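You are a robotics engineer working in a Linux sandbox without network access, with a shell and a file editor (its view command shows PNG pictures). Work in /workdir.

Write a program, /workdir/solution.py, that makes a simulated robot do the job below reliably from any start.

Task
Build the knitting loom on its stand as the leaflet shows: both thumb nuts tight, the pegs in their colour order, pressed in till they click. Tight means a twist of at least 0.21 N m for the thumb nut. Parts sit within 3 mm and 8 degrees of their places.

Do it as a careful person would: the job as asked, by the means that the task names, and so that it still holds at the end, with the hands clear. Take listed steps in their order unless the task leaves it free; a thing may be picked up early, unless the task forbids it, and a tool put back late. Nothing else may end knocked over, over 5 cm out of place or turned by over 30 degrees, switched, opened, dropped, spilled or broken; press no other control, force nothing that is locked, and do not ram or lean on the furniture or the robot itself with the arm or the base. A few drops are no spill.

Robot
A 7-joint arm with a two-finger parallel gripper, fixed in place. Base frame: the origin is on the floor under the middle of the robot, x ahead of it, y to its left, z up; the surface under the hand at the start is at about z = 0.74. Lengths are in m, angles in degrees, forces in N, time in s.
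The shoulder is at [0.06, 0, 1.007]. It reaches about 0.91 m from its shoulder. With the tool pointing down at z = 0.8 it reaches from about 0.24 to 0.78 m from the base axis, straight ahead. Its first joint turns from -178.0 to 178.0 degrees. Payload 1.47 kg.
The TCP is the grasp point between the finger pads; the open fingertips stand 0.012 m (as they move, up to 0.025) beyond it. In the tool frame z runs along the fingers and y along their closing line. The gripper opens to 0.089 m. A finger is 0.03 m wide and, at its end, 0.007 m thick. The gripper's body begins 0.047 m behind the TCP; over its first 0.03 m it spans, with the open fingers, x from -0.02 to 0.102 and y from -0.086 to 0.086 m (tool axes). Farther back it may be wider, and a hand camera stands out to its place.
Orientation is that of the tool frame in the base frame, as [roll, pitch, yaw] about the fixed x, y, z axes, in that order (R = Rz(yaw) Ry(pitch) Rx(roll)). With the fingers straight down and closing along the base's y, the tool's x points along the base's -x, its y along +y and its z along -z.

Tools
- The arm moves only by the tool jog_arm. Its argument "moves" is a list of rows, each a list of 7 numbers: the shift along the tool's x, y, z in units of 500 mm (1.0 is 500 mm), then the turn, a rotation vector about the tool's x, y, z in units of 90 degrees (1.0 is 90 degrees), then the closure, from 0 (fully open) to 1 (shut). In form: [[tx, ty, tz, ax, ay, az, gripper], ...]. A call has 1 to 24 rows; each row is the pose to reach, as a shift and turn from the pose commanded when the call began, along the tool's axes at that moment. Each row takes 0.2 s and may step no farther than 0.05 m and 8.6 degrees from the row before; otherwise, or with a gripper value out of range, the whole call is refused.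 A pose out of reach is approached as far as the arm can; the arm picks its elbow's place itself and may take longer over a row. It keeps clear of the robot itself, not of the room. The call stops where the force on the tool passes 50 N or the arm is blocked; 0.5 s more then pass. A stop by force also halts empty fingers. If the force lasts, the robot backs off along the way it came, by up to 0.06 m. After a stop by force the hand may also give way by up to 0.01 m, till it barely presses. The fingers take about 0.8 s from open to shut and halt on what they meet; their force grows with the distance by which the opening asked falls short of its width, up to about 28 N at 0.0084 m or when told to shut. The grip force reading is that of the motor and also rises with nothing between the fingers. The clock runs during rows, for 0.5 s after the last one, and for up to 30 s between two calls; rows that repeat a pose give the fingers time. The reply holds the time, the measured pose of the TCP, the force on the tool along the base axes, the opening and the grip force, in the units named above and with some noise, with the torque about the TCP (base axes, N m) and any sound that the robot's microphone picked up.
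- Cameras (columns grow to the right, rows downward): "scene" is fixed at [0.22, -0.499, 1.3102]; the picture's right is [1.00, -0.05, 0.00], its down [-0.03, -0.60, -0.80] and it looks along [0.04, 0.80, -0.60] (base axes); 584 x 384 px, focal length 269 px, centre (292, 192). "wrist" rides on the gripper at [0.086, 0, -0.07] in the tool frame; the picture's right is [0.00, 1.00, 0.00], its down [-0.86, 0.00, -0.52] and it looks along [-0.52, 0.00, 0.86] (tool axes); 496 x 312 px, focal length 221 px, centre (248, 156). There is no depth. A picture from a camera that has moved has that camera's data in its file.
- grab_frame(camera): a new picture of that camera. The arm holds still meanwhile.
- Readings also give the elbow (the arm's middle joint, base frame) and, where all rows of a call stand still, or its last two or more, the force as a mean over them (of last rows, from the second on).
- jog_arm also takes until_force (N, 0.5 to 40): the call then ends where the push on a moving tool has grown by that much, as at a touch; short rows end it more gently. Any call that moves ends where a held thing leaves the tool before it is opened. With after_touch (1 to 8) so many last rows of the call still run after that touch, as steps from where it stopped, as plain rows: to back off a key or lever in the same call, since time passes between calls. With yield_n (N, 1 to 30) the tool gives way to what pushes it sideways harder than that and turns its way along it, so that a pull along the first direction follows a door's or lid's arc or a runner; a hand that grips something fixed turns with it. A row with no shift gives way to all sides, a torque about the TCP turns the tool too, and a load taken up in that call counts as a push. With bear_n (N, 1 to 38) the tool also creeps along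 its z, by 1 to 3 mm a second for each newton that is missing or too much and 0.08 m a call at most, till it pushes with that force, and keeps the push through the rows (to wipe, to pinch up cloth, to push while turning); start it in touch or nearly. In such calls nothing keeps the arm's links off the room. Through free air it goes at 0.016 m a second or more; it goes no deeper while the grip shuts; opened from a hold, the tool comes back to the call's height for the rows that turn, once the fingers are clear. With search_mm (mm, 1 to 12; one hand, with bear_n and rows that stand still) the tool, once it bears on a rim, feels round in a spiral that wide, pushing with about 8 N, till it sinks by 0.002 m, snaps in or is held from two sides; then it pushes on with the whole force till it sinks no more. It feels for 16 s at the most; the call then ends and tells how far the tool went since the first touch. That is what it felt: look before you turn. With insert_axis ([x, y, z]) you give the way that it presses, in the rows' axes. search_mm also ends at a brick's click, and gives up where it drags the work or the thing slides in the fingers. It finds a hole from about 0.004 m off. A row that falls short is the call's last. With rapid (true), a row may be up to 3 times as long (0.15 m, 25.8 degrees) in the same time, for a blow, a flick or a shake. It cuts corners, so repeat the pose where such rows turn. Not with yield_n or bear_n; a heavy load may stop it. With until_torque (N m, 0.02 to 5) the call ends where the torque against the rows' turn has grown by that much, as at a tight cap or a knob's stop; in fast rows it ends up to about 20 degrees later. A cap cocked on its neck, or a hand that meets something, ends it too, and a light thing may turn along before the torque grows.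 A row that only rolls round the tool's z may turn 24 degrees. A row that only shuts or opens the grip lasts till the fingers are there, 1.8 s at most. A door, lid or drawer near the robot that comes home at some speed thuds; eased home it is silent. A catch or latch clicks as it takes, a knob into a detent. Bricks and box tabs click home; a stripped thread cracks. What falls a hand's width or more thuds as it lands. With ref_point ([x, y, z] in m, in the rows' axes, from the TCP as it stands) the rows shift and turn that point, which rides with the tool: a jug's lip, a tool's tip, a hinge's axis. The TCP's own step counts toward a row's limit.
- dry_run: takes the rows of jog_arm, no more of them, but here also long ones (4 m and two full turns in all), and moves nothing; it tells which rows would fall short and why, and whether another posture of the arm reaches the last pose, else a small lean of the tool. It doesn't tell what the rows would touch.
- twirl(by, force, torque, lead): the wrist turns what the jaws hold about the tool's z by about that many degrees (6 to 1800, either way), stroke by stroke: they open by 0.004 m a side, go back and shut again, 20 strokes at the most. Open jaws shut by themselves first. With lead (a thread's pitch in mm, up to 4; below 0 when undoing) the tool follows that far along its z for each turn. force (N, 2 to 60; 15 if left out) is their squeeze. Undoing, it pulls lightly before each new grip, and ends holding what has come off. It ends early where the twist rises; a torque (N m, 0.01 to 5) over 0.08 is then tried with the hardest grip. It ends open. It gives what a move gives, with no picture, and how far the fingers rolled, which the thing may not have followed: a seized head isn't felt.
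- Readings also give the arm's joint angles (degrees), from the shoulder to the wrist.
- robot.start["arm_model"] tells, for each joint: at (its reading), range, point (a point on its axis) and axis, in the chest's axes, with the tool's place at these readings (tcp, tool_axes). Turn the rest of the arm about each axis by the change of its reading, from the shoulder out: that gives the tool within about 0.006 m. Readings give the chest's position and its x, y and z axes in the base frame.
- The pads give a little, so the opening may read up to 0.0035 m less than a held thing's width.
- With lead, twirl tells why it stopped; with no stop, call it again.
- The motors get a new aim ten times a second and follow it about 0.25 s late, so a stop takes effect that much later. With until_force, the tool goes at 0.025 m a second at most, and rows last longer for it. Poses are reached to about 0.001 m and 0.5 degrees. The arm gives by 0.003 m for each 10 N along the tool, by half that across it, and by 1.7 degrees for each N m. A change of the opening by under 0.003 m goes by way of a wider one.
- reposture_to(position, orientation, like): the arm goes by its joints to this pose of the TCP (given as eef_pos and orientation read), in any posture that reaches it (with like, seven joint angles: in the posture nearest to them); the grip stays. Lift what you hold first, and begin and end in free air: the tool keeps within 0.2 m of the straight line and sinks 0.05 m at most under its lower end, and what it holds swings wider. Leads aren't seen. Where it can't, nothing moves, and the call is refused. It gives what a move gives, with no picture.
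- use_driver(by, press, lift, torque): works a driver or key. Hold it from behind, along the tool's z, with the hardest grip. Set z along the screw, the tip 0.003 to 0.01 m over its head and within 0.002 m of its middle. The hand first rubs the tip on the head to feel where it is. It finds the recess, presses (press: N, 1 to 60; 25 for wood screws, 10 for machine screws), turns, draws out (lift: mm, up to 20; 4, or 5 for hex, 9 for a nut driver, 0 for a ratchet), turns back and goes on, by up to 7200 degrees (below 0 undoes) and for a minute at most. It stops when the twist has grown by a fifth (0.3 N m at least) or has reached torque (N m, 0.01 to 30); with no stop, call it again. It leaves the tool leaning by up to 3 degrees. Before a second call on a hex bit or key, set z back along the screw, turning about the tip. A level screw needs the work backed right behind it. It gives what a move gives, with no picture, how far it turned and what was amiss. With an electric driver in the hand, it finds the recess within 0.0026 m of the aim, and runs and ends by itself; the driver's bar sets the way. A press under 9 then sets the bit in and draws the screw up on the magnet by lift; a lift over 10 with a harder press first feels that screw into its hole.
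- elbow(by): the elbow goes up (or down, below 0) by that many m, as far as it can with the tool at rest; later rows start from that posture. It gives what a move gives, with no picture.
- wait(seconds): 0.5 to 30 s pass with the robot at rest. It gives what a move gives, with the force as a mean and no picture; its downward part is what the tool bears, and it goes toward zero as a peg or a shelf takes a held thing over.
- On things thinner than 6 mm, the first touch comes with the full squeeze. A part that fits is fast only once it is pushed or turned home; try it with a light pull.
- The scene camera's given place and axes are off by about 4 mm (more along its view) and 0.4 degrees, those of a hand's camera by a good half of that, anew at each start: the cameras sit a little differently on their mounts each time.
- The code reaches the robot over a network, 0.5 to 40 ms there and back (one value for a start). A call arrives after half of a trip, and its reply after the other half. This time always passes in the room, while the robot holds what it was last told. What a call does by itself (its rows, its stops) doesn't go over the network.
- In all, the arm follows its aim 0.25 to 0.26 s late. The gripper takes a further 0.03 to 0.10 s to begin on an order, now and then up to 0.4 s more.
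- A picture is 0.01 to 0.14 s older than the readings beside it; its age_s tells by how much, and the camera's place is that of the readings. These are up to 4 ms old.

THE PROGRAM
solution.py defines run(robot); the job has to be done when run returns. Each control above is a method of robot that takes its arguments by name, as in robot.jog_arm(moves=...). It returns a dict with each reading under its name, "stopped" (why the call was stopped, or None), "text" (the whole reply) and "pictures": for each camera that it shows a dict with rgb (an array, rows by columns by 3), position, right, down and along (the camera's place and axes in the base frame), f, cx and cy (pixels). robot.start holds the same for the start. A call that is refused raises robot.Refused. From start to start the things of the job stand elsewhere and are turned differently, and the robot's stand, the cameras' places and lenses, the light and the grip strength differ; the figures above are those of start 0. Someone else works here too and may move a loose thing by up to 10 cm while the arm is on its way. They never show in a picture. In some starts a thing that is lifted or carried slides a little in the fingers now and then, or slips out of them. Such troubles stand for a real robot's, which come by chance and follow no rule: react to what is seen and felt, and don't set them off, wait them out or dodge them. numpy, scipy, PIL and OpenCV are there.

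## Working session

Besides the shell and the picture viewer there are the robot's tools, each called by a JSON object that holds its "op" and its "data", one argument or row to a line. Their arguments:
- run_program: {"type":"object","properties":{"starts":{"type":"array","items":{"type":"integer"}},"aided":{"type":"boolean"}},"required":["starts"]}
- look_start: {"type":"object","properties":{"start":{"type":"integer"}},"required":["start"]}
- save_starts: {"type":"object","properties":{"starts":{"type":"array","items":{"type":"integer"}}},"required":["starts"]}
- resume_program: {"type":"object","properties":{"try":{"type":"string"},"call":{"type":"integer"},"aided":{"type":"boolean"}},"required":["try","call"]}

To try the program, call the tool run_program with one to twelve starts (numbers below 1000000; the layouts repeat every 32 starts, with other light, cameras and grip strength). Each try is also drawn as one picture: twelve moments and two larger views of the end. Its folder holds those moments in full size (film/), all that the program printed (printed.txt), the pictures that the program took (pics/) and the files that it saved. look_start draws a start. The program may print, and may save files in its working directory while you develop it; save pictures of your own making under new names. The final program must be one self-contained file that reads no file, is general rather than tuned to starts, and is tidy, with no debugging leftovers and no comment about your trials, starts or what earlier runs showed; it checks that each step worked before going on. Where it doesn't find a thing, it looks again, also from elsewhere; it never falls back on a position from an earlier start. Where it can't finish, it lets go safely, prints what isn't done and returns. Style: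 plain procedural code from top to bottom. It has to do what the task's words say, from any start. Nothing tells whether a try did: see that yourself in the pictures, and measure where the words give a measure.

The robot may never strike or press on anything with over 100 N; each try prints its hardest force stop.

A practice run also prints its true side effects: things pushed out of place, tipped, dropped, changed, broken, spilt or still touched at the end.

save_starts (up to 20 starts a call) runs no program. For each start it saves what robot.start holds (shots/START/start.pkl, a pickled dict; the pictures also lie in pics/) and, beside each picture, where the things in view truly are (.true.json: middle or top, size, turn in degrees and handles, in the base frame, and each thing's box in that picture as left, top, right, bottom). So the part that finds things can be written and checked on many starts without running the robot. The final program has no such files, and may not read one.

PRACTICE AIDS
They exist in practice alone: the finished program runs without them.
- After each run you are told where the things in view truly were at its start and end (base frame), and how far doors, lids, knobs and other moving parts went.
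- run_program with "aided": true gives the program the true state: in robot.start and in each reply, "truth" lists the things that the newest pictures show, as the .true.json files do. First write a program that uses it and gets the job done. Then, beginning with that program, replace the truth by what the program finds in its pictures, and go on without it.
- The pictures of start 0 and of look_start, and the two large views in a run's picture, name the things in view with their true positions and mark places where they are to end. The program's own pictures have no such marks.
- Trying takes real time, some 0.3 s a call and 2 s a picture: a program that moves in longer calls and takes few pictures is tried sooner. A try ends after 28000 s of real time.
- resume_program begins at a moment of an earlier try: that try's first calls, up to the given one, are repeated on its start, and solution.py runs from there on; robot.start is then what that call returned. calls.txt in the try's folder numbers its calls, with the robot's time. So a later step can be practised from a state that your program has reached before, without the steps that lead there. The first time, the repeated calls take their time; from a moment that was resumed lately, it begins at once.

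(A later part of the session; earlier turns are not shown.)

```bash
cd /workdir && cmp solution.py runs/047_start2047/solution.py && echo same; grep -n -i -E "#.*(trial|earlier run|start [0-9]|debug|todo)|\"\"\".*(trial|earlier run|start [0-9])" solution.py; grep -n -E "^import|^from|print\(" solution.py; ls -d runs/*_start20{36,37,38,39,40,41,42,43,44,45,46,47} | wc -l
```

```text
same
7:import functools
8:import itertools
9:import re
11:import cv2
12:import numpy as np
13:from scipy import ndimage
14:from scipy.optimize import least_squares
15:from scipy.spatial.transform import Rotation
2165:            print("Mishap:", trouble)
2181:        print("Not done: the loom, as a whole.")
2187:            print(f"Not done: {left} x {colour} {kind}.")
2198:        print("The loom is built.")
2200:        print("Stopped:", trouble)
12
```

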